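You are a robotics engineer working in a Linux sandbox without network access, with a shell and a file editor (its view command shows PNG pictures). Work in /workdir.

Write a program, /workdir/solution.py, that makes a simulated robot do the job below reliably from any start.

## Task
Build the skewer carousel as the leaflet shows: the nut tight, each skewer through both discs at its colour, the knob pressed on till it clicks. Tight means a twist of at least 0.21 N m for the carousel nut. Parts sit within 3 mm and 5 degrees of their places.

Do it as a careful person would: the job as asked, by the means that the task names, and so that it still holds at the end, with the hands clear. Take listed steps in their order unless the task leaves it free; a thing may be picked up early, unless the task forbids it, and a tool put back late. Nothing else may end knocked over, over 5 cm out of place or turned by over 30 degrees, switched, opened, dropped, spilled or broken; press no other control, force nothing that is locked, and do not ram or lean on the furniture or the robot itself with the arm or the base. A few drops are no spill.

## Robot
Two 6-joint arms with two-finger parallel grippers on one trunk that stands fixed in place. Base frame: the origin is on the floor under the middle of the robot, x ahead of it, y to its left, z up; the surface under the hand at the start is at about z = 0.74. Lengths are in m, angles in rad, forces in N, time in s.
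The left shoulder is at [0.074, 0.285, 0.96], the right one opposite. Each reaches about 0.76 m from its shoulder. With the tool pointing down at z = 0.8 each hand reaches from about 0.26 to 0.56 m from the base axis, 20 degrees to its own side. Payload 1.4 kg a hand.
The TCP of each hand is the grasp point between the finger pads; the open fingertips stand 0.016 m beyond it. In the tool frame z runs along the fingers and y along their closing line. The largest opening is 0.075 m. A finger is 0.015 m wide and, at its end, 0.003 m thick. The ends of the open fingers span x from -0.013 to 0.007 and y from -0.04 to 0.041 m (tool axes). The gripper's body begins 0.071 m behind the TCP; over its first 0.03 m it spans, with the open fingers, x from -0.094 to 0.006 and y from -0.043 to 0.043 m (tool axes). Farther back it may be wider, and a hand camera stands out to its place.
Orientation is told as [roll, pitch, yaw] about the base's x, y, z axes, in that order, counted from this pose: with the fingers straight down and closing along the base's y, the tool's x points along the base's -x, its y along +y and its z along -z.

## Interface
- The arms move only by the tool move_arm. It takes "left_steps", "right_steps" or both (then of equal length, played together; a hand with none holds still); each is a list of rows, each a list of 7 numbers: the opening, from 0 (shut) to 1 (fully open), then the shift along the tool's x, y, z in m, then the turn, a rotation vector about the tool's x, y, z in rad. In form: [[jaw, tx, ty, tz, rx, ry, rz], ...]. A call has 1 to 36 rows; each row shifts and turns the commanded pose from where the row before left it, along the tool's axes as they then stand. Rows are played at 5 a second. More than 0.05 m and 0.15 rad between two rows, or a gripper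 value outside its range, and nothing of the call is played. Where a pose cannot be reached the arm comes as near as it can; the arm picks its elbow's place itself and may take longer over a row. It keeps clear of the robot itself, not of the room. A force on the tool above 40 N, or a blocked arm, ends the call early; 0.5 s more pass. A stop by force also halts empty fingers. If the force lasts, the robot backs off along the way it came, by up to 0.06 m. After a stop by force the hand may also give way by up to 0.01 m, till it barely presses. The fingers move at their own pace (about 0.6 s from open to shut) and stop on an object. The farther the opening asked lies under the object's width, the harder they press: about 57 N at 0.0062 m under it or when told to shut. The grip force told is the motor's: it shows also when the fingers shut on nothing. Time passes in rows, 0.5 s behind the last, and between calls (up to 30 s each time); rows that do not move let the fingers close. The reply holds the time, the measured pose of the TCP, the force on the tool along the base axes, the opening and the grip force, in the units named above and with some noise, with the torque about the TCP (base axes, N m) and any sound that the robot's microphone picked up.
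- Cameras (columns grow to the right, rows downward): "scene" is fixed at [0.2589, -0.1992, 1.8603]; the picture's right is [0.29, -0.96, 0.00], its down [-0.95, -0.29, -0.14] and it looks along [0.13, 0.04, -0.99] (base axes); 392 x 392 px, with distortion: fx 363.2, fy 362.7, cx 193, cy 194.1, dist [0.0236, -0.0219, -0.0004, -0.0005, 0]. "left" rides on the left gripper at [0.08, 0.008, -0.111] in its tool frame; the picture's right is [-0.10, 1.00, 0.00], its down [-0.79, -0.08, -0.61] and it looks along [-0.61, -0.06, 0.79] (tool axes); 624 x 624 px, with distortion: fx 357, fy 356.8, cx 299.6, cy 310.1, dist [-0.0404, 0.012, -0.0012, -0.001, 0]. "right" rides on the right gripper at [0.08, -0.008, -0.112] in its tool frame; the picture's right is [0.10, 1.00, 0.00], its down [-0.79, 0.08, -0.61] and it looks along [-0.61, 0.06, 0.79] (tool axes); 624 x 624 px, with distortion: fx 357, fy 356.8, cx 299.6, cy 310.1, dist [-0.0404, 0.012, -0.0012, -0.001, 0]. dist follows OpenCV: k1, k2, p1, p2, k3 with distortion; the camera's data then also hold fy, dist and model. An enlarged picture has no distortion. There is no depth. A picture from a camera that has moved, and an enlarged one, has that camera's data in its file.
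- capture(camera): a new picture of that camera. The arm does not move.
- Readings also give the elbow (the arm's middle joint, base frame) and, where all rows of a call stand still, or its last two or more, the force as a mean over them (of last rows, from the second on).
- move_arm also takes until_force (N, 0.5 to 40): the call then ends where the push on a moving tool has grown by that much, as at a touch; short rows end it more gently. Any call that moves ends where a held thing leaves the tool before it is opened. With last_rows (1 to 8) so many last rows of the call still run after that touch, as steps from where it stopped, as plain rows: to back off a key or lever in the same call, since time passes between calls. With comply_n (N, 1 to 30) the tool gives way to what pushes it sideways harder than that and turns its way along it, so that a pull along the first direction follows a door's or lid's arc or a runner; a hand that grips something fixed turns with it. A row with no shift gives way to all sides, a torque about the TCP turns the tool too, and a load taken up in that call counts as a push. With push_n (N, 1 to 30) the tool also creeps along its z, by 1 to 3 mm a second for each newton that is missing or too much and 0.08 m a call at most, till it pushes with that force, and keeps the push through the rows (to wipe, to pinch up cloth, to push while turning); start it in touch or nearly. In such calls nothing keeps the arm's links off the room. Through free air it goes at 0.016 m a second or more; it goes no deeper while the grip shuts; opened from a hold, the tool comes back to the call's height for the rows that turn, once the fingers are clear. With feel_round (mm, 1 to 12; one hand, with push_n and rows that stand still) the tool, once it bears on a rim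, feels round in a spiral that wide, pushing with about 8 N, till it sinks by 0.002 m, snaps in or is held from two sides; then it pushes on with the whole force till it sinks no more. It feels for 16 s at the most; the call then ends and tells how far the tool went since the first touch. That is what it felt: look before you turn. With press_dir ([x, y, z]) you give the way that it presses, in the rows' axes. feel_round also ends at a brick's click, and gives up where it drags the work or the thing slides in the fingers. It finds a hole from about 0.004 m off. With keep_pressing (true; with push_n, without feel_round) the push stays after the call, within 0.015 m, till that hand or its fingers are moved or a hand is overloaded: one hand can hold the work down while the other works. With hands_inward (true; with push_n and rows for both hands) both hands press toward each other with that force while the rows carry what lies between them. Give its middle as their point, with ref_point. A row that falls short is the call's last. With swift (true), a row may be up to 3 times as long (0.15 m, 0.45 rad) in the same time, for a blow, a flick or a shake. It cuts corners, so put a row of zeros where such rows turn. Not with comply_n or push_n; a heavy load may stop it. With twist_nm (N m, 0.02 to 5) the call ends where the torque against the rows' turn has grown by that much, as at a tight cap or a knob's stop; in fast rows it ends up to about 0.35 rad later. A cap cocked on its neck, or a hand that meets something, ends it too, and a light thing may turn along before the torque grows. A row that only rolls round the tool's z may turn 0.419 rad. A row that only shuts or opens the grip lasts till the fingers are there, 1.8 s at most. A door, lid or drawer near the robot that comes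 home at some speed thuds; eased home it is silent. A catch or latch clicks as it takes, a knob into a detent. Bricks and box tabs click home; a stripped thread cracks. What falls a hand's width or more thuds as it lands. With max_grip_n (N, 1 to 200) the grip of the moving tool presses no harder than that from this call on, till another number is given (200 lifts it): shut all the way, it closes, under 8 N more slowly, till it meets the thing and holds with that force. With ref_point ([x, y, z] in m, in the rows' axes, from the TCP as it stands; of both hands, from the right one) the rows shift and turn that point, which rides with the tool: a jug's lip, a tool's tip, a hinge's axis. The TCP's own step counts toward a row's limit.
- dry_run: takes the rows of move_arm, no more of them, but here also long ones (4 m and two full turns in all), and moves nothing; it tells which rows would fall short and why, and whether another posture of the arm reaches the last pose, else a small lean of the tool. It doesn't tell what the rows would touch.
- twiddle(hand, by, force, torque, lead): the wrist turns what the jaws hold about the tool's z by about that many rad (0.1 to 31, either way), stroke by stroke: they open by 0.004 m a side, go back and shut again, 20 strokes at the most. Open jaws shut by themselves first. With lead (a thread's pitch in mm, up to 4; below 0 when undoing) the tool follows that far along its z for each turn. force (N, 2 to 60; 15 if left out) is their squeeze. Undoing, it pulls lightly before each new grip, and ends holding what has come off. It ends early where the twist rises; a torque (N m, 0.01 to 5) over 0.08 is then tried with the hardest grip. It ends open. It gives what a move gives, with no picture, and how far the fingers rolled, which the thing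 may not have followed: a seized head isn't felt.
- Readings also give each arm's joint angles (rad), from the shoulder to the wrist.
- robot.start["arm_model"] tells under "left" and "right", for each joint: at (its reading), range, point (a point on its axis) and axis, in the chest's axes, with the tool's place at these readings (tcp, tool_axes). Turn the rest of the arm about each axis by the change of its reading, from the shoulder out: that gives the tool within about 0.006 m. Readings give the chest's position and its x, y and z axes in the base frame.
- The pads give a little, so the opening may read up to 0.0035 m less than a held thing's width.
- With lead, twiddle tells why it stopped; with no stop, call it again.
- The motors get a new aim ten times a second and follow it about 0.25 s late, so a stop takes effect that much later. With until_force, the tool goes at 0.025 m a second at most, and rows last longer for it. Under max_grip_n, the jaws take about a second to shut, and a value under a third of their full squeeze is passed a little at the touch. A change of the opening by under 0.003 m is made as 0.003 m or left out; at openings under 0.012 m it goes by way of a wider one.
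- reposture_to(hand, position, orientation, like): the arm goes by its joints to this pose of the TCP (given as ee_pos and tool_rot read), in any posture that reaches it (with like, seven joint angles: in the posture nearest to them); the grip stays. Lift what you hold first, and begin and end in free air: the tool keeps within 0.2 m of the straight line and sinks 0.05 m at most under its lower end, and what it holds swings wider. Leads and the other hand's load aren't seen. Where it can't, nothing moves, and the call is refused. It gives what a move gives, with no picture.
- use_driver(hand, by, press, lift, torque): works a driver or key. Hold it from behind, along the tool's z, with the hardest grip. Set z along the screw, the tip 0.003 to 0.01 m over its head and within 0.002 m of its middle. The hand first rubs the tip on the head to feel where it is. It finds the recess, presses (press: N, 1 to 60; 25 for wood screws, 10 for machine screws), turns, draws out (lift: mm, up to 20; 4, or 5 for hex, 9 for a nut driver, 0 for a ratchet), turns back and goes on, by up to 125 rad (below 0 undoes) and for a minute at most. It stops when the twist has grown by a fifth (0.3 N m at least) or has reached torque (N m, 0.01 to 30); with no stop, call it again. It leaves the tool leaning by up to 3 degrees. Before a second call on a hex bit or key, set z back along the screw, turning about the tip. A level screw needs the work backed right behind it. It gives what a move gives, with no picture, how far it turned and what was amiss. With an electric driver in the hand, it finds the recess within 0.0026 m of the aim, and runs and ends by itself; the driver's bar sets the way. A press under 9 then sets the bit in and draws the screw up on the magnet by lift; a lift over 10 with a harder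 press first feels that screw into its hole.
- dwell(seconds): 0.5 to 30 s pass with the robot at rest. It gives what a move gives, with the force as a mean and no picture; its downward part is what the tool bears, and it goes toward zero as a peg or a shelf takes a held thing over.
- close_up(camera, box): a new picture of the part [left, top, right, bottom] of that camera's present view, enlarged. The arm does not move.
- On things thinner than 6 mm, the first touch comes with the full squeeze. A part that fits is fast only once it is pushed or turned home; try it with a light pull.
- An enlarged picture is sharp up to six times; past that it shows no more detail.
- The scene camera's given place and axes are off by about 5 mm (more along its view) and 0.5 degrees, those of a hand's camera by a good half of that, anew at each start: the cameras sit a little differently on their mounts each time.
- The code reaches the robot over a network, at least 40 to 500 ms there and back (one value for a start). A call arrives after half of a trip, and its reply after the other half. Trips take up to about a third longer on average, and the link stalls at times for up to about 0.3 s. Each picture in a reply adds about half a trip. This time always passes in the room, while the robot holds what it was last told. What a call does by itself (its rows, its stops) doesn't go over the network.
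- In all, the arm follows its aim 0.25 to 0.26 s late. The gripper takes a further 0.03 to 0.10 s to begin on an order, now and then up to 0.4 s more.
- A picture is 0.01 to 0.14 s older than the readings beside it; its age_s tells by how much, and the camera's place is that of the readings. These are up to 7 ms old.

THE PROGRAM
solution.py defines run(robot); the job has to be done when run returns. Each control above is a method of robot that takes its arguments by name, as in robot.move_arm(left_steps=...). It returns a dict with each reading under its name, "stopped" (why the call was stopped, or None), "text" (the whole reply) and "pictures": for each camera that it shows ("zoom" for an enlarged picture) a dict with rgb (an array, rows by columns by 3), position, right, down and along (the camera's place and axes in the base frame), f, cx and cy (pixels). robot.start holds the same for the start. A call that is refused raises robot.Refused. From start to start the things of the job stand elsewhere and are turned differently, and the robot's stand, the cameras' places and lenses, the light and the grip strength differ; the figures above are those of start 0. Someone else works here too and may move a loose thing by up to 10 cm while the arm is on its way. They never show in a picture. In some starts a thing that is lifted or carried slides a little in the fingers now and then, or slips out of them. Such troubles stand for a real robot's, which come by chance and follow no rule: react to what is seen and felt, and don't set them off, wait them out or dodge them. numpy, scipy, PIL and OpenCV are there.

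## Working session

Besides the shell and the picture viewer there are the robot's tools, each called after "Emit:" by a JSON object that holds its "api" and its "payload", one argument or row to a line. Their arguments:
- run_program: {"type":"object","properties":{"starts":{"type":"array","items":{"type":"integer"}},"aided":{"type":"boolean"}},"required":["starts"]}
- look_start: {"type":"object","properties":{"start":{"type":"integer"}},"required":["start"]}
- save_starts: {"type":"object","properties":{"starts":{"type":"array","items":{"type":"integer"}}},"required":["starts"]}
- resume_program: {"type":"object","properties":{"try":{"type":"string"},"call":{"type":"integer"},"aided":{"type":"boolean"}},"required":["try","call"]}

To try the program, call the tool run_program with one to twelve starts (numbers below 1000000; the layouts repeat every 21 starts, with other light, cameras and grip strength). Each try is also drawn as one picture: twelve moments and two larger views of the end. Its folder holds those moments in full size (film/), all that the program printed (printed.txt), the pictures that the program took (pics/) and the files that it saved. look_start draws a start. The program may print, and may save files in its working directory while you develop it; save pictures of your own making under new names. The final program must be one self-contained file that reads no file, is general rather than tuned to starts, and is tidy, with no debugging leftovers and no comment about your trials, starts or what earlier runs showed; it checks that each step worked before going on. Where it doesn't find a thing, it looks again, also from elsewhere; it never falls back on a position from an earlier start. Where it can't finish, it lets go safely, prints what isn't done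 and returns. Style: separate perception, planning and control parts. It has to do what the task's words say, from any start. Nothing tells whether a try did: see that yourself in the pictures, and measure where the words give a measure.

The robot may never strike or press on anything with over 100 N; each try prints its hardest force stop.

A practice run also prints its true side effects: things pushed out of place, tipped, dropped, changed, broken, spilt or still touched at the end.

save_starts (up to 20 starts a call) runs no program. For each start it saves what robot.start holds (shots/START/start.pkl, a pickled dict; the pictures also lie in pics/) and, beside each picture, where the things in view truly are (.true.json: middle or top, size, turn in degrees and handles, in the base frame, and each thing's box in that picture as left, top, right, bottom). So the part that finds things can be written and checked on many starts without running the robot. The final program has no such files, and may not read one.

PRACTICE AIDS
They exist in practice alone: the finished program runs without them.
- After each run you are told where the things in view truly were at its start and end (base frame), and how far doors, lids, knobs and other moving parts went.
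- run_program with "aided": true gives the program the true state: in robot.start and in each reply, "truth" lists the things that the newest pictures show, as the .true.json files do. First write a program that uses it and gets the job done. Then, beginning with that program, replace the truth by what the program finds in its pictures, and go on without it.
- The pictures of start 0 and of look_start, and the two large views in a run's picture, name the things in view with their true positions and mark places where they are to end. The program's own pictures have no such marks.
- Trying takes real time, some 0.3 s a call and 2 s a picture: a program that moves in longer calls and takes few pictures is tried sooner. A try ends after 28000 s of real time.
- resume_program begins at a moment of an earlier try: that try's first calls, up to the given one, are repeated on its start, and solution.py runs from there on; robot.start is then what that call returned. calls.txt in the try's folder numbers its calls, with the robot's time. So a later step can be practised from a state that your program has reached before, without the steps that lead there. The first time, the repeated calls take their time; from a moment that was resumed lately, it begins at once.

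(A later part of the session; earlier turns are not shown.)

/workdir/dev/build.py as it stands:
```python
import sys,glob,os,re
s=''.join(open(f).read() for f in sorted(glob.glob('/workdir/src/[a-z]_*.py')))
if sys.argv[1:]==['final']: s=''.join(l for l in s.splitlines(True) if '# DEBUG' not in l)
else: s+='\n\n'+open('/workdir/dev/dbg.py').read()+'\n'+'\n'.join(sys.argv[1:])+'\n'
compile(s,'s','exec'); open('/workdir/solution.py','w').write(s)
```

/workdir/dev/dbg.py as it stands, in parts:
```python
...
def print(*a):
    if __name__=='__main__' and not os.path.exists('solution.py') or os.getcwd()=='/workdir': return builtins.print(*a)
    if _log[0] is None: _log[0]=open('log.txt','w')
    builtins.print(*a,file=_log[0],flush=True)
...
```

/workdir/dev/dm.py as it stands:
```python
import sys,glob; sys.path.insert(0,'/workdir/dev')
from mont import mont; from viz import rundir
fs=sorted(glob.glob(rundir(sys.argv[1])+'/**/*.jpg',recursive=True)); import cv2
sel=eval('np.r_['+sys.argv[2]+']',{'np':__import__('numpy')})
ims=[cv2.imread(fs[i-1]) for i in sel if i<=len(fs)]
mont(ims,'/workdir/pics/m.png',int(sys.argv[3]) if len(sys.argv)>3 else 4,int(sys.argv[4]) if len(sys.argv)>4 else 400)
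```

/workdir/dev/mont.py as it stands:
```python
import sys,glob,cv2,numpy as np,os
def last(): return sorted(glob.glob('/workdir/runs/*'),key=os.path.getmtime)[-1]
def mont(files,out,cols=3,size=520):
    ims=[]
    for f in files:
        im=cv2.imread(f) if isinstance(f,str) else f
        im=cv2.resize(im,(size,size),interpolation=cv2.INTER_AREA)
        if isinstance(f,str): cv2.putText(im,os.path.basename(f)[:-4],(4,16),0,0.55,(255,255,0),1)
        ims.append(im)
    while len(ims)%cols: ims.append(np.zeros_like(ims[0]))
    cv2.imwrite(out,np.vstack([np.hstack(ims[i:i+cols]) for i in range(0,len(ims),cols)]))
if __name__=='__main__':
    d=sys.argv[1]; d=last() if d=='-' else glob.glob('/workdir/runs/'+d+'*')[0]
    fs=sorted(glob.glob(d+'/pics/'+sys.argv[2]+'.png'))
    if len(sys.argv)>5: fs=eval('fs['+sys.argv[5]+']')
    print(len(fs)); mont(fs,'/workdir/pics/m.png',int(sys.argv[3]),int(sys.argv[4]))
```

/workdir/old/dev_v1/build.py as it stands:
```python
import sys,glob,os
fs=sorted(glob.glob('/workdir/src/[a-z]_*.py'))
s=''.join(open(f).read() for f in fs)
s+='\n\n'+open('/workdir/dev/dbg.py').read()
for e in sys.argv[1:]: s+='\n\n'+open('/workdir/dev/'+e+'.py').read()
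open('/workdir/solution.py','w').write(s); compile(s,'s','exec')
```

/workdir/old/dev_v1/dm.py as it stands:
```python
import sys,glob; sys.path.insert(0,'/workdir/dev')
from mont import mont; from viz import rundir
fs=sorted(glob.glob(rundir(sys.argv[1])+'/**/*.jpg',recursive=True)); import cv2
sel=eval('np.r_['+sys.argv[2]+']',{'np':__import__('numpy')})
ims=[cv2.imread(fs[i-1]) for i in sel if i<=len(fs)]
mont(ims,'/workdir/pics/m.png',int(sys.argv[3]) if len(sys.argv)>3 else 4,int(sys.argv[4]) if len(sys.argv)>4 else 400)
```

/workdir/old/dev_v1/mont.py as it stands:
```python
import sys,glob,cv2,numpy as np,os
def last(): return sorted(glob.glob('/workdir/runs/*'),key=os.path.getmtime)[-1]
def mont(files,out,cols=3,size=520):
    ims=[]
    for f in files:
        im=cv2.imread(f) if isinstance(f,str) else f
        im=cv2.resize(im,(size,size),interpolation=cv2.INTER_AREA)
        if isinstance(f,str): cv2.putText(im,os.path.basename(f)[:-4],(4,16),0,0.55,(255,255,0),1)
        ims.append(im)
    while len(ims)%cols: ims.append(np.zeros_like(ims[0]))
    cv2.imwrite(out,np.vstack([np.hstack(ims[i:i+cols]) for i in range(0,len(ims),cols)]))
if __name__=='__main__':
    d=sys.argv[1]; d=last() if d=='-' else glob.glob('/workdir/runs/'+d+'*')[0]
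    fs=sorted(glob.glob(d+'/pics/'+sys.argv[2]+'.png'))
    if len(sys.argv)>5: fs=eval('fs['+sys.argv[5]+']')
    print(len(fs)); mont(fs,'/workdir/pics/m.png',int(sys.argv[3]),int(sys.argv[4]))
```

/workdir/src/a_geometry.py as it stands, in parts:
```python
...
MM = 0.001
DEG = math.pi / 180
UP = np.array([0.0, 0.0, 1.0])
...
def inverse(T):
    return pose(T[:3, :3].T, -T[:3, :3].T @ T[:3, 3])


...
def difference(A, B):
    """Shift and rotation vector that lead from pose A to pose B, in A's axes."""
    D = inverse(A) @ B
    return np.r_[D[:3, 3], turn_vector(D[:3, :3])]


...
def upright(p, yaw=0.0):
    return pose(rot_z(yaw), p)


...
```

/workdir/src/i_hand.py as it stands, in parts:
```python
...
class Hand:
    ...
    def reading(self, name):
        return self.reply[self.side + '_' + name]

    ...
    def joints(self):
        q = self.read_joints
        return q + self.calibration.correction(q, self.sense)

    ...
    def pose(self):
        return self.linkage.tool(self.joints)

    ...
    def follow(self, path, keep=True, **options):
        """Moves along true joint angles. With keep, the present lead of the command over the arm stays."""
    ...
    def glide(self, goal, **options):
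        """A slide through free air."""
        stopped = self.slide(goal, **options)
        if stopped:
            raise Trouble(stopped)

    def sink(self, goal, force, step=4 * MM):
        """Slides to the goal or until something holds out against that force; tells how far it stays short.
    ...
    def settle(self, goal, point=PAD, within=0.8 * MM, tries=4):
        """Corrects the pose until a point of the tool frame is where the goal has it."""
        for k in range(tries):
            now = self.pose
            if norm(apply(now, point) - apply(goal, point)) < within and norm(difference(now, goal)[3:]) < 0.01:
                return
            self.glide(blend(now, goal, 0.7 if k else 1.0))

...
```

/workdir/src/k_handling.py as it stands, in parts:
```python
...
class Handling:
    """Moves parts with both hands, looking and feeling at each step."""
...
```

View /workdir/pics/m.png

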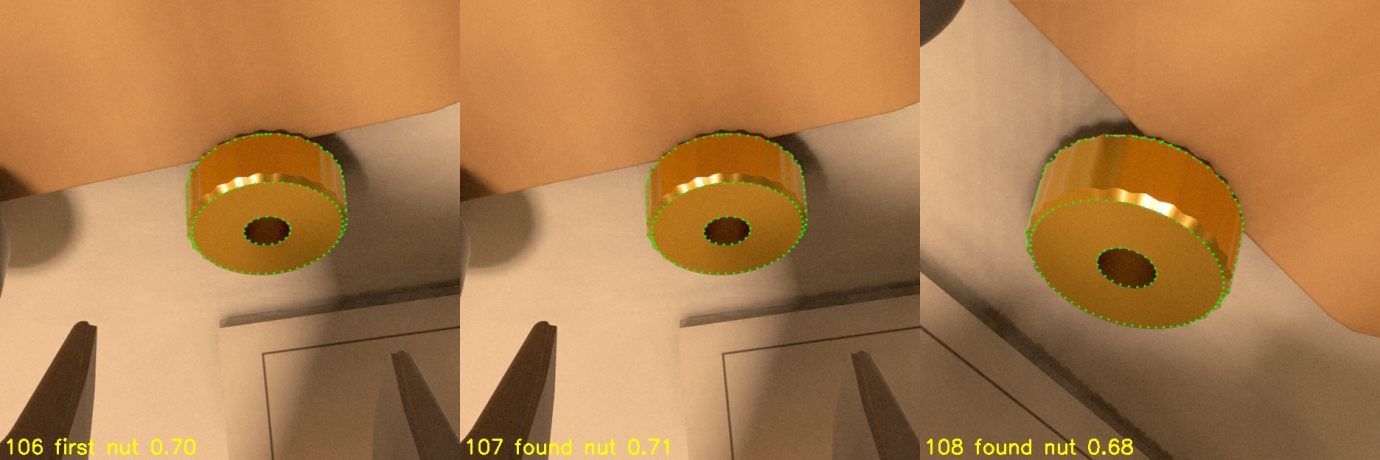

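```bash
cd /workdir; cat src/f_search.py; for s in 43 67; do grep -B7 -A0 "BLOCKED" runs/038_start$s/log.txt | grep "BLOCKED\|load\|look foot\|tip" | cut -c1-150 | head -40; done
```

```text
# ======================================================================================
# Perception: where on the table a part may be
# ======================================================================================

WORK_AREA = np.array([(0.18, -0.56), (0.74, 0.64)])
GRAIN = 1.25 * MM


def ramp(value, low, high):
    return np.clip((value - low) / (high - low), 0, 1)


def materials(tones, sample):
    """For each material, how much these tones look like it; sample holds the tones of a whole view."""
    warmth = sample[:, 0] - sample[:, 2]
    low, high = np.percentile(warmth, (10, 40))
    cast = tones - np.median((sample - sample[:, 1:2])[(warmth >= low) & (warmth <= high)], 0)
    red, yellow = cast[..., 0] - cast[..., 1], cast[..., 1] - cast[..., 2]
    rest, found = 1.0, {}
    for name, share in (('red', ramp(red - 0.3 * yellow, 0.3, 0.5)),
                        ('green', ramp(0.3 * yellow - red, 0.25, 0.4) * ramp(red, -0.05, -0.15)),
                        ('brass', ramp(yellow - 1.2 * red, 0.15, 0.3)),
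                        ('wood', ramp(red + yellow, 0.25, 0.45)),
                        ('black', ramp(tones[..., 1] - np.percentile(sample[:, 1], 75), -0.35, -0.6)),
                        ('pale', 1.0)):
        found[name] = rest * share
        rest = rest - found[name]
    found['steel'] = found['pale'] + 0.5 * found['black'] + 0.7 * found['wood']
    return found


def resting(part, R, xy, level):
    """The pose of a part that is turned by R and touches the level, with its core over a point."""
    return pose(R, [*(xy - (R @ part.core)[:2]), level - (part.points @ R[2]).min()])


def attitudes(tilts, spacing):
    """Turns that tilt an upright thing by these angles, in directions about spacing apart (degrees)."""
    counts = [max(1, round(360 * math.sin(tilt * DEG) / spacing)) for tilt in tilts]
    return [turn(axis) for tilt, count in zip(tilts, counts) for axis in ring(tilt * DEG, 0, count)]


class Overview(Picture):
    """What a picture shows of the work area, laid level: x runs up and y to the left."""

    CORNERS = WORK_AREA + [[-0.08], [0.12]]
    CELL = 0.08

    def __init__(self, picture, camera):
        eye = camera[:3, 3]
        (near, right), (far, left) = self.CORNERS
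        size = round((left - right) / GRAIN), round((far - near) / GRAIN)
        super().__init__(dict(rgb=np.zeros(size[::-1] + (3,), np.uint8), f=(eye[2] - BOARD) / GRAIN,
                              cx=(left - eye[1]) / GRAIN, cy=(far - eye[0]) / GRAIN,
                              position=eye, right=(0, -1, 0), down=(-1, 0, 0), along=(0, 0, -1)))
        rays = self.ray(np.stack(np.meshgrid(*map(np.arange, size)), -1))
        source = np.float32(picture.project(rays @ self.camera[:3, :3].T @ camera[:3, :3])).clip(-9, 9999)
        self.rgb = cv2.remap(picture.rgb, source, None, cv2.INTER_LINEAR, borderMode=cv2.BORDER_REPLICATE)
        self.clear = cv2.remap(picture.clear, source, None, cv2.INTER_NEAREST) * (rays[..., 2] > 0.5)
        tones = picture.tones(1.0)
        self.edges = EdgeMap(self, 1.0, 0.55 * self.CELL / GRAIN)
        self.layers = {name: self.edges.pad(cv2.remap(np.float32(share), source, None, cv2.INTER_LINEAR) * self.clear)
                       for name, share in materials(tones, tones[picture.clear > 0]).items()}
        self._tones.clear()

    def sees(self, points):
        """Which of these points (base frame) are in view."""
        u, v = np.int32(self.project(apply(inverse(self.camera), points)).clip(0, self.size - 1)).T
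        return self.clear[v, u] > 0

    def share(self, material, X):
        """How much of these points is of the material, for every shift of them within reach."""
        pixels = self.project(X)
        return self.edges.means(itertools.repeat(self.layers[material]), pixels[self.inside(pixels, 1)])

    def hints(self, part, R, cell, level):
        """Poses, all turned by R, at which edges and colour suit the part; each with a score."""
        shape, found = part.shape.plain(), []
        margin = int(0.55 * (self.CELL - cell) / GRAIN)
        window = np.pad(np.ones((2 * (self.edges.reach - margin) + 1,) * 2), margin)
        for xy in itertools.product(*(np.arange(low + cell / 2, high, cell) for low, high in WORK_AREA.T)):
            T = inverse(self.camera) @ resting(part, R, xy, level)
            flesh = apply(T, part.flesh)
            share = self.share(part.material, flesh) * window
            if share.max() < 0.5 or not self.inside(self.project(flesh)).all():
                continue
            scores = self.edges.scores(Outline(self, shape, T, pitch=3.5), part not in SKEWERS)
            if part.material != 'steel':
                scores += 0.4 * (share - self.share(part.material, flesh + 1.6 * (flesh - flesh.mean(0))))
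            elif not part.flat:
                hole, rim = (apply(T, ring(radius, shape.height, 8)) for radius in (3 * MM, 12 * MM))
                scores += 0.4 * (self.share('black', hole) - self.share('black', rim) if R[2, 2] > 0.9 else 0.5)
            found += [(score, self.camera @ shift(*step * flesh[:, 2].mean() / self.f) @ T)
                      for score, step in self.edges.peaks(scores * ramp(share, 0.3, 0.7), 3) if score > 0.25]
        return found


def likely_places(part, overviews, level):
    """Poses at which the part may be, and their ranks: highest where all views of the place agree."""
    choices = [(np.eye(3), Overview.CELL)]
    if part.shape.height > 3 * part.shape.radius:
        lying = attitudes([90], 15)[:12] if part is LONG_SPACER else attitudes([90], 60)
        choices = [(np.eye(3), 0.03)] + [(R, Overview.CELL) for R in lying]
    hints = [(score, k, T) for k, view in enumerate(overviews) for R, cell in choices
             for score, T in view.hints(part, R, cell, level)]
    if not hints:
        return np.zeros((0, 4, 4)), np.zeros(0)
    scores, views, poses = map(np.array, zip(*sorted(hints, key=lambda hint: -hint[0])[:1500]))
    cores = poses[:, :3, :3] @ part.core + poses[:, :3, 3]
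    near = norm(cores[:, None] - cores, axis=2) < 10 * MM + 0.3 * part.shape.radius
    support = np.array([(near * scores * (views == k)).max(1) for k in range(len(overviews))])
    seen = (support > 0) | [view.sees(cores) for view in overviews]
    ranks, places = scores + 0.5 * support.sum(0) / (seen.sum(0) + 0.5), []
    for k in np.argsort(-ranks):
        if not near[k, places].any():
            places.append(k)
    return poses[places], ranks[places]


def find_boards(overviews):
    """The wooden boards, each as a slab and its pose."""
    rim = overviews[0].edges.reach
    wood, table = (sum(np.int32(view.layers[name][rim:, rim:]) for view in overviews) for name in ('wood', 'pale'))
    mask = cv2.morphologyEx(np.uint8(wood > table + 10), cv2.MORPH_OPEN, np.ones((7, 7)))
    found = []
    for contour in cv2.findContours(mask, cv2.RETR_EXTERNAL, cv2.CHAIN_APPROX_SIMPLE)[0]:
        (u, v), (width, length), angle = cv2.minAreaRect(contour)
        if min(width, length) * GRAIN > 0.15:
            found.append((slab(length * GRAIN, width * GRAIN, BOARD - TABLE),
                          upright([*(Overview.CORNERS[1] - np.array([v, u]) * GRAIN), TABLE], -angle * DEG)))
    return found


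def rack_under(skewers):
    """The rack, as a slab and its pose, from the skewers that stand in it."""
    tips = np.array([thing.T[:2, 3] for thing in skewers])
    along = np.linalg.svd(tips - tips.mean(0))[2][0]
    reach = (tips - tips.mean(0)) @ along
    middle = tips.mean(0) + along * (reach.max() + reach.min()) / 2
    return slab(np.ptp(reach) + 2 * RACK_END, RACK_WIDTH, RACK_HEIGHT), upright([*middle, BOARD], heading(along))


def rest_poses(part, hint):
    """The poses in which a part may rest where it is hinted at."""
    if part.flat or (part.shape.height > 3 * part.shape.radius and tilt_of(hint) < 0.1):
        return [hint]
    tilts = (0, 22, 45, 68, 90, 112, 135, 158, 180)[:5 if len(part.turns) == 8 else 9]
    turns = attitudes([90], 10) if part.shape.height > 3 * part.shape.radius else attitudes(tilts, 25)
    return [resting(part, R, apply(hint, part.core)[:2], BOARD - 4 * MM) for R in turns]
BLOCKED at 148.2
BLOCKED at 153.3
BLOCKED at 153.4
BLOCKED at 154.3
BLOCKED at 153.5
BLOCKED at 154.6
BLOCKED at 155.0
BLOCKED at 155.2
  [108 c409 r] look foot 0.74 tilt 0.3 err [-2.9  0.2  0.1] yaw 1.9 true tilt 0
  [109 c410 r] load nut 0.66 tilt 0.7 err [-3.3  0.3  0.6] yaw -32.7 true tilt 1 change [ 0.3  0.2 -0.2] [-0.2 -0.1 -0. ]
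BLOCKED at 190.1
  [157 c736 r] look foot 0.67 tilt 0.6 err [ 0.2 -0.9 -1.2] yaw 0.6 true tilt 0
   tip 0.81 at 0.0
  [158 c738 r] load green skewer 0.75 tilt 0.5 err [ 0.1 -0.4  0.1] yaw 42.9 true tilt 0 change [ 0.1  0.3 -0.1] [ 0.1  0.2 -0. ]
BLOCKED at 131.4
BLOCKED at 153.9
BLOCKED at 154.5
   tip 0.79 at 0.5
  [132 c572 r] load red skewer 0.85 tilt 0.7 err [-2.6 -0.9 -1.1] yaw -34.8 true tilt 0 change [-0.7 -0.3 -0.4] [-0.3  0.7  0. ]
BLOCKED at 130.7
   tip 0.50 at 0.0
  [133 c580 r] load red skewer 0.76 tilt 1.4 err [-3.1  0.3 -1.7] yaw -34.7 true tilt 1 change [-1.2 -0.6 -0.1] [-0.4  0.7  0. ]
BLOCKED at 131.3
   tip 0.48 at -0.5
  [134 c590 r] load red skewer 0.77 tilt 1.0 err [-3.   0.2 -1.6] yaw -34.7 true tilt 0 change [-0.9 -0.3  0. ] [-0.1  0.5 -0. ]
BLOCKED at 130.8
  [169 c758 r] look foot 0.72 tilt 0.4 err [-4.1 -0.7 -0.8] yaw -0.8 true tilt 0
   tip 0.51 at 1.5
  [170 c760 r] load green skewer 0.74 tilt 1.5 err [-2.7 -1.  -0.2] yaw 40.1 true tilt 1 change [-1.9 -1.3 -0.1] [-0.7  1.   0. ]
BLOCKED at 132.3
   tip 0.44 at 0.5
  [171 c770 r] load green skewer 0.67 tilt 0.2 err [-3.6  1.  -0.6] yaw 40.2 true tilt 1 change [-0.2  0.1 -0.1] [0.  0.1 0. ]
BLOCKED at 131.9
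   tip 0.50 at 0.0
  [172 c776 r] load green skewer 0.69 tilt 0.2 err [-3.6  0.9 -0.2] yaw 40.2 true tilt 1 change [-0.1  0.  -0. ] [0. 0. 0.]
BLOCKED at 132.7
```

```bash
cd /workdir; sed -n '/DONE 1 /,/DONE 7 /p' runs/038_start43/log.txt | grep -v "travel off\|shut off" | grep "BLOCKED\|load \|slid \|look foot\|release\|DONE\|rider" | cut -c1-150; grep -n -B14 -A22 "BLOCKED at 148.2" runs/038_start43/log.txt | grep "off\|BLOCK" | cut -c1-110
```

```text
DONE 1 find the parts call 122 t=374 real 248
  [61 c124 r] look foot 0.82 tilt 0.8 err [-1.1  2.   1.9] yaw 2.4 true tilt 0
  [62 c136 r] look foot 0.75 tilt 1.0 err [-0.9  1.   1.4] yaw -1.0 true tilt 0
  [65 c151 l] load drip pan 0.71 tilt 1.3 err [-0.5 -2.6  1.1] yaw -0.2 true tilt 2 change [ 0.9 -0.9 -0.1] [ 0.2 -0.   0. ]
  [66 c154 l] look foot 0.76 tilt 0.5 err [0.4 0.2 2.4] yaw 1.8 true tilt 0
  [67 c155 l] load drip pan 0.71 tilt 1.9 err [-0.6 -0.1 -0.3] yaw 0.1 true tilt 2 change [-0.3 -0.2 -0.1] [-0.   0.2  0. ]
release at 65.0 planned 63.0 seat 12.0
  [68 c172 l] look foot 0.76 tilt 0.2 err [-1.6 -0.7  0.2] yaw 2.4 true tilt 0
  [69 c173 l] rider drip pan 0.77 tilt 0.2 err [-2.2  0.8  0.1] yaw 1.3 true tilt 0 change [ 0.1 -0.  -0. ] [-0.   0.  -0.2]
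DONE 2 put the drip pan on call 173 t=467 real 304
  [72 c183 l] load short spacer 0.91 tilt 0.7 err [-3.6  3.3 -1.1] yaw 0.4 true tilt 0 change [0.9 0.3 0.4] [-0.   0.1 -0. ]
  [73 c186 l] look foot 0.69 tilt 0.2 err [-2.5  0.8  0.4] yaw 0.3 true tilt 0
  [74 c187 l] load short spacer 0.84 tilt 0.2 err [-2.1  0.5  0.3] yaw 0.0 true tilt 0 change [0.1 0.  0. ] [-0.1  0.   0. ]
release at 68.2 planned 67.0 seat 32.0
  [75 c198 l] look foot 0.74 tilt 0.1 err [-2.5  0.8 -0.7] yaw 0.7 true tilt 0
  [76 c199 l] rider short spacer 0.70 tilt 0.1 err [-2.1  1.2 -0.5] yaw 0.7 true tilt 0 change [ 0.4 -0.6 -0.1] [-0.1 -0.   0.1]
DONE 3 put the short spacer on call 199 t=509 real 335
  [79 c213 l] load silver disc 0.76 tilt 1.5 err [-3.1  1.5 -2.1] yaw 0.5 true tilt 1 change [ 1.1 -0.7  0.5] [-0.1  0.   0.3]
  [80 c216 l] look foot 0.80 tilt 0.2 err [-2.   0.1  0.9] yaw 2.1 true tilt 0
  [81 c217 l] load silver disc 0.73 tilt 1.6 err [-1.8  1.   0.5] yaw 0.2 true tilt 2 change [ 0.  -0.2 -0. ] [-0.   0.1 -0.1]
BLOCKED at 148.2
release at 63.8 planned 63.0 seat 48.0
  [82 c240 l] look foot 0.79 tilt 0.3 err [-3.6 -0.1  0.3] yaw -2.0 true tilt 0
  [83 c241 l] rider silver disc 0.80 tilt 0.2 err [-3.5 -0.   0.3] yaw 0.3 true tilt 0 change [-0.  -0.1  0. ] [-0.   0.   0.5]
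DONE 4 put the silver disc on call 241 t=570 real 382
  [86 c253 l] load long spacer 0.83 tilt 1.1 err [-3.6  2.1 -1.5] yaw 0.0 true tilt 1 change [ 0.7 -0.8  0.8] [0. 0. 0.]
  [87 c256 l] look foot 0.76 tilt 0.1 err [-1.9  1.7  0.4] yaw 1.6 true tilt 0
  [88 c257 l] load long spacer 0.90 tilt 0.6 err [-1.5  1.4  0.8] yaw -0.4 true tilt 0 change [ 0.  -0.1 -0. ] [-0.1  0.   0. ]
release at 69.1 planned 68.0 seat 68.0
  [89 c277 l] look foot 0.77 tilt 0.2 err [-3.3  0.2 -0.1] yaw -2.1 true tilt 0
  [90 c278 l] rider long spacer 0.72 tilt 0.1 err [-3.3  0.7  0.1] yaw 0.2 true tilt 0 change [-0.1  0.3  0.1] [-0.  -0.   0.2]
DONE 5 put the long spacer on call 278 t=625 real 420
  [93 c289 l] load black disc 0.82 tilt 1.2 err [-3.2  1.2  0. ] yaw -0.5 true tilt 1 change [ 0.4 -0.4 -0.1] [-0.1 -0.2 -0. ]
  [94 c292 l] look foot 0.74 tilt 0.2 err [-1.5  0.5 -0. ] yaw 2.2 true tilt 0
  [95 c293 l] load black disc 0.83 tilt 1.5 err [-1.9  1.1  0.1] yaw 0.5 true tilt 1 change [ 0.  -0.  -0.1] [0.1 0.1 0. ]
release at 129.3 planned 128.0 seat 128.0
  [96 c310 l] look foot 0.71 tilt 0.3 err [-3.3  0.4 -0.2] yaw 0.3 true tilt 0
  [97 c311 l] rider black disc 0.79 tilt 0.2 err [-2.9  0.5 -0.1] yaw 0.0 true tilt 0 change [ 0.   0.1 -0. ] [-0.1 -0.  -0.2]
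DONE 6 put the black disc on call 311 t=672 real 455
  [100 c325 l] load brass collar 0.87 tilt 21.9 err [-3.9  2.9  0.2] yaw 1.9 true tilt 22 change [ 0.2 -0.   0.2] [-0.2 -0.3 -0.1]
  [101 c328 l] look foot 0.66 tilt 0.2 err [-2.1  0.4 -0.4] yaw 0.9 true tilt 0
  [102 c329 l] load brass collar 0.82 tilt 0.5 err [-2.2  0.9 -0.4] yaw 0.5 true tilt 1 change [ 0.  -0.2 -0. ] [-0.2 -0.2 -0.1]
BLOCKED at 153.3
BLOCKED at 153.4
BLOCKED at 154.3
BLOCKED at 153.5
BLOCKED at 154.6
BLOCKED at 155.0
BLOCKED at 155.2
release at 148.1 planned 148.0 seat 148.0
  [103 c389 l] look foot 0.77 tilt 0.2 err [-2.6  0.3 -0.3] yaw 0.9 true tilt 0
  [104 c390 l] rider brass collar 0.82 tilt 0.2 err [-2.6  0.6  0.1] yaw 0.1 true tilt 0 change [-0.3  0.2  0.3] [ 0.  -0.  -0.7]
DONE 7 put the brass collar on call 390 t=782 real 550
221-    c208 l sink off [-0.7 -0.6 -1.4] rot 0.4 F [-0.9  0.6  1.7] Mz 0.01 gap 46.7
222-    c211 l shut off [ 1.3 -0.6  0.2] rot 0.3 F [ 0.1  0.9 -0.6] Mz 0.03 gap 31.0
224-    c214 l travel off [-4.1  3.1 -5.3] rot 1.6 F [ 0.3  0.6 -0.9] Mz -0.02 gap 31.0
227-    c218 l sink off [ 0.3 -0.4  0.4] rot 0.1 F [ 1.6 -1.6 -0.3] Mz -0.05 gap 31.0
228-    c218 l gate off [ 0.3 -0.4  0.4] rot 0.1 F [ 1.6 -1.6 -0.3] Mz -0.05 gap 31.0
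229-    c219 l sink off [-1.2  0.3  0.3] rot 0.3 F [-0.5  0.  -0.6] Mz -0.07 gap 31.0
230-    c220 l sink off [-0. -0. -0.] rot 0.2 F [0.  0.9 0.8] Mz 0.01 gap 31.0
231-    c220 l gate off [-0. -0. -0.] rot 0.2 F [0.  0.9 0.8] Mz 0.01 gap 31.0
232-    c221 l sink off [ 0.7 -0.2 13.3] rot 0.6 F [-0.7  1.3 -1.6] Mz 0.01 gap 31.0 STOP
233-    c222 l sink off [ 0.2 -0.1  8.9] rot 0.5 F [ 3.6 -4.3 -2.9] Mz -0.01 gap 31.0 STOP
234-    c223 l sink off [ 0.6 -0.4  8.2] rot 0.3 F [-1.6  0.9  0.7] Mz 0.01 gap 31.0 STOP
235:BLOCKED at 148.2
236-    c225 l sink off [-1.   1.8 -1. ] rot 0.8 F [ 2.6 -4.6 -3.1] Mz 0.02 gap 31.0
237-    c228 l gate off [-0.3  0.3  0.6] rot 0.2 F [-2.6  2.2 -2.2] Mz 0.02 gap 31.0
238-    c229 l sink off [ 0.5 -0.4  3.7] rot 0.3 F [-3.1  1.7  3.9] Mz 0.04 gap 31.0
239-    c230 l sink off [ 0.4 -0.7 -2.3] rot 0.2 F [ 1.4  0.8 -0.5] Mz 0.00 gap 31.0
240-    c231 l sink off [ 0.3 -0.7 41.1] rot 0.3 F [ 3.  -1.7 -8. ] Mz 0.06 gap 31.0 STOP
241-    c232 l sink off [ 0.5 -0.3 31.2] rot 0.3 F [ 4.6 -3.3 -5.8] Mz 0.04 gap 31.0 STOP
242-    c233 l sink off [ 0.5 -0.2 20.7] rot 0.3 F [ 0.7 -0.4 -5.8] Mz 0.08 gap 31.0 STOP
243-    c234 l sink off [ 0.3 -0.8  3.6] rot 0.3 F [ 1.9 -1.7 -6.4] Mz 0.10 gap 31.0 STOP
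244-    c235 l sink off [-0.1 -0.9  1.6] rot 0.3 F [ 0.3 -1.3  1.2] Mz -0.02 gap 31.0
245-    c236 l sink off [-0.  -0.5  0.8] rot 0.6 F [ 0.3 -0.7  1.6] Mz 0.03 gap 31.0
251-    c243 l travel off [-0.1  0.7  0.8] rot 0.5 F [-3.7 -1.9 -0.4] Mz 0.02 gap 41.8
254-    c248 l sink off [-0.6 -0.6 -1.1] rot 0.2 F [0.1 0.7 1.7] Mz -0.06 gap 41.8
255-    c251 l shut off [ 0.8 -0.2  0.9] rot 0.2 F [ 0.5 -0.4  2.2] Mz -0.01 gap 26.7
257-    c254 l travel off [-1.5  0.5 -1.9] rot 0.5 F [ 0.9  0.6 -1.9] Mz -0.04 gap 26.7
```

```bash
cd /workdir; grep -n -B12 -A38 "BLOCKED at 130.7" runs/038_start67/log.txt | cut -c1-160; python3 dev/dm.py 038_start67 131,132,133,134 4 470
```

```text
432-    c563 r shut off [-0.1  0.  -0.7] rot 0.2 F [-2.6  0.5 -0.2] Mz -0.02 gap 13.8
433-   tip 0.00 at -7.0
434-  [130 c566 r] load red skewer 0.78 tilt 2.1 err [-3.8 -0.8 -1.4] yaw -4.7 true tilt 1 change [-0.3  0.1  1. ] [0.  0.4 0. ]
435-    c568 r travel off [ 0.4 -0.2  1.8] rot 0.3 F [-3.7 -3.2 -1.5] Mz 0.04 gap 13.8
436-  [131 c570 r] look foot 0.79 tilt 0.4 err [-4.5 -1.7 -0.9] yaw -0.8 true tilt 0
437-   tip 0.79 at 0.5
438-  [132 c572 r] load red skewer 0.85 tilt 0.7 err [-2.6 -0.9 -1.1] yaw -34.8 true tilt 0 change [-0.7 -0.3 -0.4] [-0.3  0.7  0. ]
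439-    c573 r sink off [-1.6 -0.2 -3.2] rot 0.8 F [3.5 1.9 0.6] Mz 0.00 gap 13.8
440-    c574 r gate off [-0.  -0.2  0.1] rot 0.2 F [-2.  -2.2 -2.3] Mz -0.05 gap 13.8
441-    c575 r sink off [ 1.3  0.3 17.6] rot 0.2 F [-3.4 -2.  -1.7] Mz 0.03 gap 13.8 STOP
442-    c576 r sink off [ 0.5 -0.9 12.4] rot 0.3 F [0.4 0.6 2.5] Mz -0.03 gap 13.8 STOP
443-    c577 r sink off [ 1.2 -0.3 12.3] rot 0.8 F [-0.6 -1.   0.1] Mz -0.01 gap 13.8 STOP
444:BLOCKED at 130.7
445-   tip 0.50 at 0.0
446-  [133 c580 r] load red skewer 0.76 tilt 1.4 err [-3.1  0.3 -1.7] yaw -34.7 true tilt 1 change [-1.2 -0.6 -0.1] [-0.4  0.7  0. ]
447-    c581 r sink off [-0.5 -0.9 -2.4] rot 0.9 F [4.6 3.4 1.6] Mz -0.04 gap 13.8
448-    c585 r gate off [0.7 0.3 1.2] rot 0.3 F [1.3 1.2 0.1] Mz -0.03 gap 13.8
449-    c586 r sink off [-0.8 -0.7 12.7] rot 0.4 F [-3.5 -1.7 -1.9] Mz -0.03 gap 13.8 STOP
450-    c587 r sink off [-0.2 -0.5 12.9] rot 0.3 F [-3.7 -2.  -2.2] Mz 0.02 gap 13.8 STOP
451-BLOCKED at 131.3
452-   tip 0.48 at -0.5
453-  [134 c590 r] load red skewer 0.77 tilt 1.0 err [-3.   0.2 -1.6] yaw -34.7 true tilt 0 change [-0.9 -0.3  0. ] [-0.1  0.5 -0. ]
454-    c591 r sink off [ 0.3 -0.1 -0. ] rot 0.2 F [-4.  -3.6 -2.1] Mz 0.02 gap 13.8
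455-    c591 r gate off [ 0.3 -0.1 -0. ] rot 0.2 F [-4.  -3.6 -2.1] Mz 0.02 gap 13.8
456-    c592 r sink off [-0.1 -0.1 14.3] rot 0.5 F [-5.1 -3.9 -2.6] Mz -0.01 gap 13.8 STOP
457-    c593 r sink off [-0.6 -0.4 12.7] rot 0.3 F [-3.4 -3.1 -1.8] Mz 0.01 gap 13.8 STOP
458-    c594 r sink off [-0.6 -0.4 12.4] rot 0.3 F [-0.4  0.6  1.9] Mz 0.01 gap 13.8 STOP
459-BLOCKED at 130.8
460-   tip 0.54 at 0.0
461-  [135 c597 r] load red skewer 0.75 tilt 1.5 err [-3.1 -0.1 -1.5] yaw -34.0 true tilt 1 change [ 0.   0.1 -0.1] [-0.  0.  0.]
462-    c598 r sink off [-1.4 -0.5 -2.2] rot 0.7 F [2.7 3.6 2.5] Mz 0.00 gap 13.8
463-    c600 r gate off [-0.5 -0.1  0.6] rot 0.1 F [2.7 2.5 1.2] Mz 0.01 gap 13.8
464-    c601 r sink off [-0.4  0.1 13.2] rot 0.1 F [-1.5  0.  -1.2] Mz 0.00 gap 13.8 STOP
465-    c602 r sink off [ 0.5 -0.4 -0.3] rot 0.2 F [2.6 2.6 1.9] Mz 0.00 gap 13.8
466-    c603 r sink off [0.8 0.4 1.5] rot 0.3 F [0.8 1.8 0.9] Mz -0.01 gap 13.8
467-    c604 r sink off [ 0.8  0.4 -0.6] rot 0.3 F [-3.1 -2.7 -0.1] Mz 0.00 gap 13.8
468-    c608 r gate off [0.6 0.4 1.6] rot 0.3 F [-2.4  0.2  0.4] Mz -0.04 gap 13.8
469-    c609 r sink off [0.6 0.6 1.6] rot 0.3 F [-0.1  1.4  1.6] Mz 0.02 gap 13.8
470-    c610 r sink off [ 0.8  0.7 -0.6] rot 0.4 F [-2.9 -1.4 -0.8] Mz -0.05 gap 13.8
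471-    c611 r sink off [0.9 0.5 1.2] rot 0.4 F [0.5 0.3 1.2] Mz -0.05 gap 13.8
472-release at 33.6 planned 32.4 seat 32.4
473-  [136 c615 r] look foot 0.78 tilt 0.3 err [-5.7  0.3  0.1] yaw -0.9 true tilt 0
474-  [137 c616 r] rider red skewer 0.62 tilt 0.2 err [-5.   0.9 -0.5] yaw -33.9 true tilt 0 change [ 0.6  0.  -0.8] [ 0.3 -0.1 -0. ]
475-DONE 11 put red skewer 1 in call 616 t=1096 real 860
476-pick red skewer right direct cost 0.0 lean 30 at [ 445.4 -401.8  745. ] tilt 2
477-    c618 r travel off [1.  0.  0.3] rot 0.4 F [ 1.  -1.1  0. ] Mz 0.03 gap 28.7
478-  [138 c619 r] look red skewer 0.62 tilt 2.1 err [-3.2 -1.7 -2.8] yaw -4.9 true tilt 1
479-  [139 c621 r] look red skewer 0.71 tilt 2.3 err [-4.1 -2.4 -2.5] yaw -5.0 true tilt 1
480-    c623 r sink off [-0.4 -0.3  0. ] rot 0.1 F [ 0.3 -0.3  1.8] Mz -0.05 gap 28.7
481-    c624 r shut off [ 0.4 -0.4 -0.6] rot 0.3 F [-0.7  0.1  0.7] Mz 0.01 gap 13.8
482-   tip 0.00 at -7.0
```

View /workdir/pics/m.png

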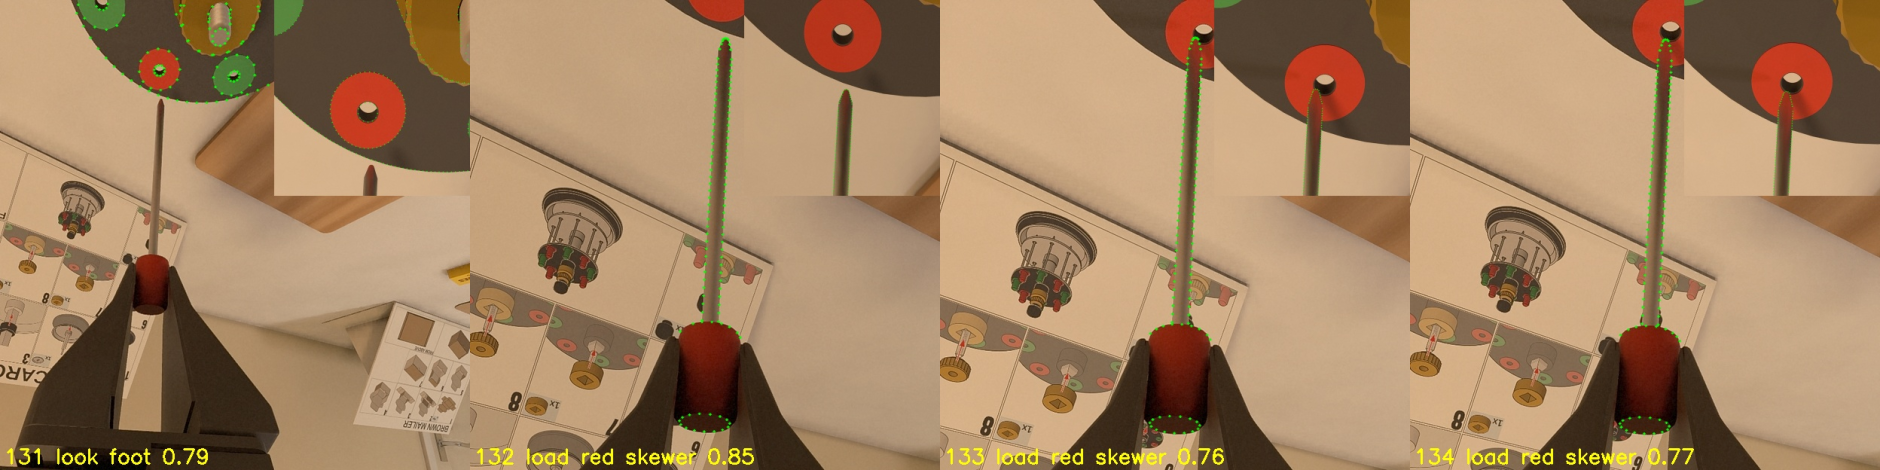

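```bash
cd /workdir; grep -n -A62 "102 c329" runs/038_start43/log.txt | cut -c1-110 | grep -v "^.*gate off" | head -44
```

```text
309:  [102 c329 l] load brass collar 0.82 tilt 0.5 err [-2.2  0.9 -0.4] yaw 0.5 true tilt 1 change [ 0.  -0.2 
310-    c330 l sink off [-0.3 -0.6  0.7] rot 0.3 F [-0.3 -0.6  0. ] Mz 0.04 gap 34.8
312-    c332 l sink off [ 0.1  0.6 -1. ] rot 0.3 F [-0.8  0.5  0.6] Mz 0.01 gap 34.8
313-    c333 l sink off [ 0.5 -0.4  0.8] rot 0.3 F [0.3 0.4 1. ] Mz 0.02 gap 34.8
315-    c338 l sink off [ 0.1 -1.4  6.1] rot 0.4 F [-1.9  1.3  2.2] Mz -0.03 gap 34.8 STOP
316-    c339 l sink off [ 0.6 -0.6  4.1] rot 0.2 F [-3.8  3.7 12. ] Mz -0.05 gap 34.8
317-BLOCKED at 153.3
318-    c342 l sink off [-0.5  0.1 -0.1] rot 0.5 F [-1.5  0.8 -2.3] Mz 0.05 gap 34.8
320-    c343 l sink off [-0.1 -0.8  6. ] rot 0.4 F [-1.4  0.6  2.8] Mz 0.03 gap 34.8 STOP
321-    c344 l sink off [-0.2 -0.8  5.4] rot 0.6 F [-1.7  0.2  3.1] Mz 0.06 gap 34.8 STOP
322-BLOCKED at 153.4
323-    c346 l sink off [-0.1  1.1 -1.1] rot 0.8 F [ 1.9 -2.2 -1.3] Mz -0.06 gap 34.8
325-    c349 l sink off [ 0.5 -0.6  6.5] rot 0.3 F [-2.6  3.8  1.1] Mz -0.03 gap 34.8 STOP
326-    c350 l sink off [ 0.5 -0.5  6.3] rot 0.3 F [-3.6  2.5  1.5] Mz -0.04 gap 34.8 STOP
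327-BLOCKED at 154.3
328-    c352 l sink off [-0.   0.6 -0.3] rot 0.3 F [-1.1  0.  -1. ] Mz 0.05 gap 34.8
330-    c353 l sink off [ 0.1 -0.7  6.8] rot 0.4 F [ 0.  -0.9  3. ] Mz 0.07 gap 34.8 STOP
331-    c354 l sink off [-0.2 -0.8  4.4] rot 0.8 F [-2.8  2.  12.2] Mz 0.09 gap 34.8
332-BLOCKED at 153.5
333-    c357 l sink off [ 0.   0.1 -1.4] rot 0.6 F [-1.9  2.6 -1.8] Mz -0.05 gap 34.8
335-    c360 l sink off [ 0.4 -0.6  6.8] rot 0.6 F [-2.4  0.5  0.6] Mz -0.06 gap 34.8 STOP
336-    c361 l sink off [ 0.6 -0.4  6.6] rot 0.6 F [-1.   1.3  2.5] Mz -0.06 gap 34.8 STOP
337-BLOCKED at 154.6
338-    c363 l sink off [-0.7  0.7  0.7] rot 0.7 F [-2.8  1.6 -2.6] Mz 0.04 gap 34.8
340-    c368 l sink off [-0.  -0.6  6.6] rot 0.8 F [-1.4  0.8  1.1] Mz 0.02 gap 34.8 STOP
341-    c369 l sink off [-0.1 -0.9  7. ] rot 0.5 F [0.7 0.2 3.5] Mz 0.06 gap 34.8 STOP
342-BLOCKED at 155.0
343-    c371 l sink off [-1.   0.6 -0.5] rot 0.9 F [ 2.2 -3.1 -1.2] Mz -0.03 gap 34.8
345-    c375 l sink off [ 0.4 -0.4  7.5] rot 0.1 F [-2.8  4.   1.4] Mz 0.00 gap 34.8 STOP
346-    c376 l sink off [ 0.5 -0.2  7.2] rot 0.2 F [-4.1  3.7  2.5] Mz -0.04 gap 34.8 STOP
347-BLOCKED at 155.2
348-    c378 l sink off [ 0.2  0.5 -2.3] rot 0.1 F [-2.4  1.2 -2.9] Mz 0.08 gap 34.8
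349-    c379 l sink off [-0.5  0.6 -0.1] rot 0.2 F [ 0.5 -0.5 -1.6] Mz 0.03 gap 34.8
351-    c383 l sink off [ 0.4 -0.5  1.9] rot 0.3 F [ 0.4 -0.3  0.9] Mz -0.02 gap 34.8
352-    c384 l sink off [ 0.4 -0.5  0.5] rot 0.2 F [-2.2  1.2  1. ] Mz 0.04 gap 34.8
353-    c385 l sink off [ 0.2 -0.7  0.1] rot 0.3 F [ 0.7 -0.6  2.5] Mz 0.00 gap 34.8
354-release at 148.1 planned 148.0 seat 148.0
355-  [103 c389 l] look foot 0.77 tilt 0.2 err [-2.6  0.3 -0.3] yaw 0.9 true tilt 0
356-  [104 c390 l] rider brass collar 0.82 tilt 0.2 err [-2.6  0.6  0.1] yaw 0.1 true tilt 0 change [-0.3  0.2
357-DONE 7 put the brass collar on call 390 t=782 real 550
358-pick nut right direct cost 0.2 lean 25 at [ 592.  -210.8  747.9] tilt 2
359-    c392 l travel off [1.4 0.8 0.7] rot 0.3 F [-0.9 -2.7 -2.3] Mz -0.02 gap 49.9
360-    c393 r travel off [-0.7 -3.5 -1.8] rot 0.7 F [-5.8 -0.8 -0.5] Mz 0.01 gap 43.8
361-  [105 c394 r] look nut 0.67 tilt 2.4 err [-2.9  2.6 -0.1] yaw -17.8 true tilt 0
```

```bash
cd /workdir; cat > dev/x_wig.py <<'EOF'
_pg=Handling.pass_gate
def pass_gate(self,hand,place,gate,floor,look):
    if not gate.yaw: return _pg(self,hand,place,gate,floor,look)
    hold=hand.hold; depth=min(14*MM,gate.height-floor)
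    def tool(h,yaw=0): return place@upright(h*UP,yaw)@inverse(hand.hold)
    for yaw,dx,dy in [(0,0,0),(2,0,0),(-2,0,0),(0,1.5,0),(0,-1.5,0),(0,0,1.5),(0,0,-1.5),(4,0,0),(-4,0,0),(3,1,1),(-3,-1,-1),(6,0,0),(-6,0,0)]:
        hand.hold=hold@upright([dx*MM,dy*MM,0],yaw*DEG); above=tool(gate.height+5*MM)
        hand.sink(above,10,5*MM); hand.settle(above,hand.hold[:3,3])
        a=hand.sink(tool(gate.height-depth),gate.force,2*MM); b=c=np.nan; F=0
        if a>depth/2:
            h=difference(place,hand.pose@hand.hold)[2]
            poses=[tool(h-min(5,1.5*(k+1))*MM,4*DEG*math.sin(k*math.pi/6)) for k in range(19)]
            hand.follow(hand.linkage.joints(np.array(poses))); F=np.array(hand.reading('ft_force'))
            b=difference(place,hand.pose@hand.hold)[2]-(gate.height-depth)
            c=hand.sink(tool(gate.height-depth),gate.force,2*MM)
        builtins.print('err',yaw,dx,dy,'straight %.1f wiggle %.1f then %.1f'%(a/MM,b/MM,c/MM),F)
        hand.glide(above)
    raise Stop
Handling.pass_gate=pass_gate
EOF
python3 dev/build.py "RESUME=('038_start43',6)" "$(cat dev/x_wig.py)"
```

```text
(no output)
```

Emit:
{"api": "resume_program", "payload": {
  "try": "038_start43",
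  "call": 311,
  "aided": true
}}

```text
start 43: the program ran to its end; ended at 860 s after 128 calls; force stops 0; side effects: carousel collar is still touched; picture: runs/040_start43/film.png
truly, at the start (base frame, m): carousel foot middle [0.459, -0.022, 0.835], turned -177.0 degrees; drip pan middle [0.352, -0.272, 0.758], turned -104.0 degrees; short spacer middle [0.444, 0.395, 0.756], turned 172.0 degrees; silver skewer disc middle [0.532, 0.218, 0.758], turned -89.0 degrees; long spacer middle [0.508, 0.336, 0.778], turned -56.0 degrees; black skewer disc middle [0.366, 0.214, 0.758], turned -89.0 degrees; brass collar middle [0.368, 0.404, 0.753], turned 22.0 degrees; red skewer middle [0.349, -0.397, 0.809], turned -88.0 degrees; green skewer middle [0.421, -0.395, 0.809], turned -88.0 degrees; red skewer middle [0.385, -0.396, 0.809], turned -88.0 degrees; green skewer middle [0.529, -0.392, 0.809], turned -88.0 degrees; red skewer middle [0.457, -0.394, 0.809], turned -88.0 degrees; green skewer middle [0.565, -0.391, 0.809], turned -88.0 degrees; red skewer middle [0.493, -0.393, 0.809], turned -88.0 degrees; green skewer middle [0.601, -0.39, 0.809], turned -88.0 degrees; carousel nut middle [0.595, -0.211, 0.755], turned -72.0 degrees
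truly, at the end (base frame, m): carousel foot middle [0.392, -0.008, 0.835], turned -178.0 degrees; drip pan middle [0.392, -0.008, 0.762], turned -88.0 degrees; short spacer middle [0.392, -0.008, 0.78], turned 92.0 degrees; silver skewer disc middle [0.392, -0.008, 0.798], turned -88.0 degrees; long spacer middle [0.392, -0.008, 0.838], turned -88.0 degrees; black skewer disc middle [0.392, -0.008, 0.878], turned -87.0 degrees; brass collar middle [0.391, -0.007, 0.905], turned -77.0 degrees; red skewer middle [0.349, -0.397, 0.809], turned -88.0 degrees; green skewer middle [0.421, -0.395, 0.809], turned -88.0 degrees; red skewer middle [0.385, -0.396, 0.809], turned -88.0 degrees; green skewer middle [0.529, -0.392, 0.809], turned -88.0 degrees; red skewer middle [0.457, -0.394, 0.809], turned -88.0 degrees; green skewer middle [0.565, -0.391, 0.809], turned -88.0 degrees; red skewer middle [0.493, -0.393, 0.809], turned -88.0 degrees; green skewer middle [0.601, -0.39, 0.809], turned -88.0 degrees; carousel nut middle [0.595, -0.211, 0.755], turned -72.0 degrees
err 0 0 0 straight -0.1 wiggle nan then nan 0
err 2 0 0 straight 0.3 wiggle nan then nan 0
err -2 0 0 straight 5.8 wiggle 0.2 then 1.1 [-0.7 -0.3  1.5]
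err 0 1.5 0 straight 0.2 wiggle nan then nan 0
err 0 -1.5 0 straight 0.2 wiggle nan then nan 0
err 0 0 1.5 straight 0.2 wiggle nan then nan 0
err 0 0 -1.5 straight 0.3 wiggle nan then nan 0
err 4 0 0 straight 5.6 wiggle 0.2 then 1.7 [ 2.2 -3.4  0.6]
err -4 0 0 straight 6.0 wiggle 5.7 then 7.1 [-4.8  4.2  6.4]
err 3 1 1 straight 1.5 wiggle nan then nan 0
err -3 -1 -1 straight 11.5 wiggle 7.0 then 6.7 [-2.2  1.3 -1.6]
err 6 0 0 straight 4.3 wiggle 0.3 then 1.7 [ 1.7 -2.6  1. ]
err -6 0 0 straight 7.0 wiggle 6.1 then 7.7 [-3.5  2.9  4.3]
steps done 6 fails 0 calls 439 real 443 cpu 2 MB 137
```

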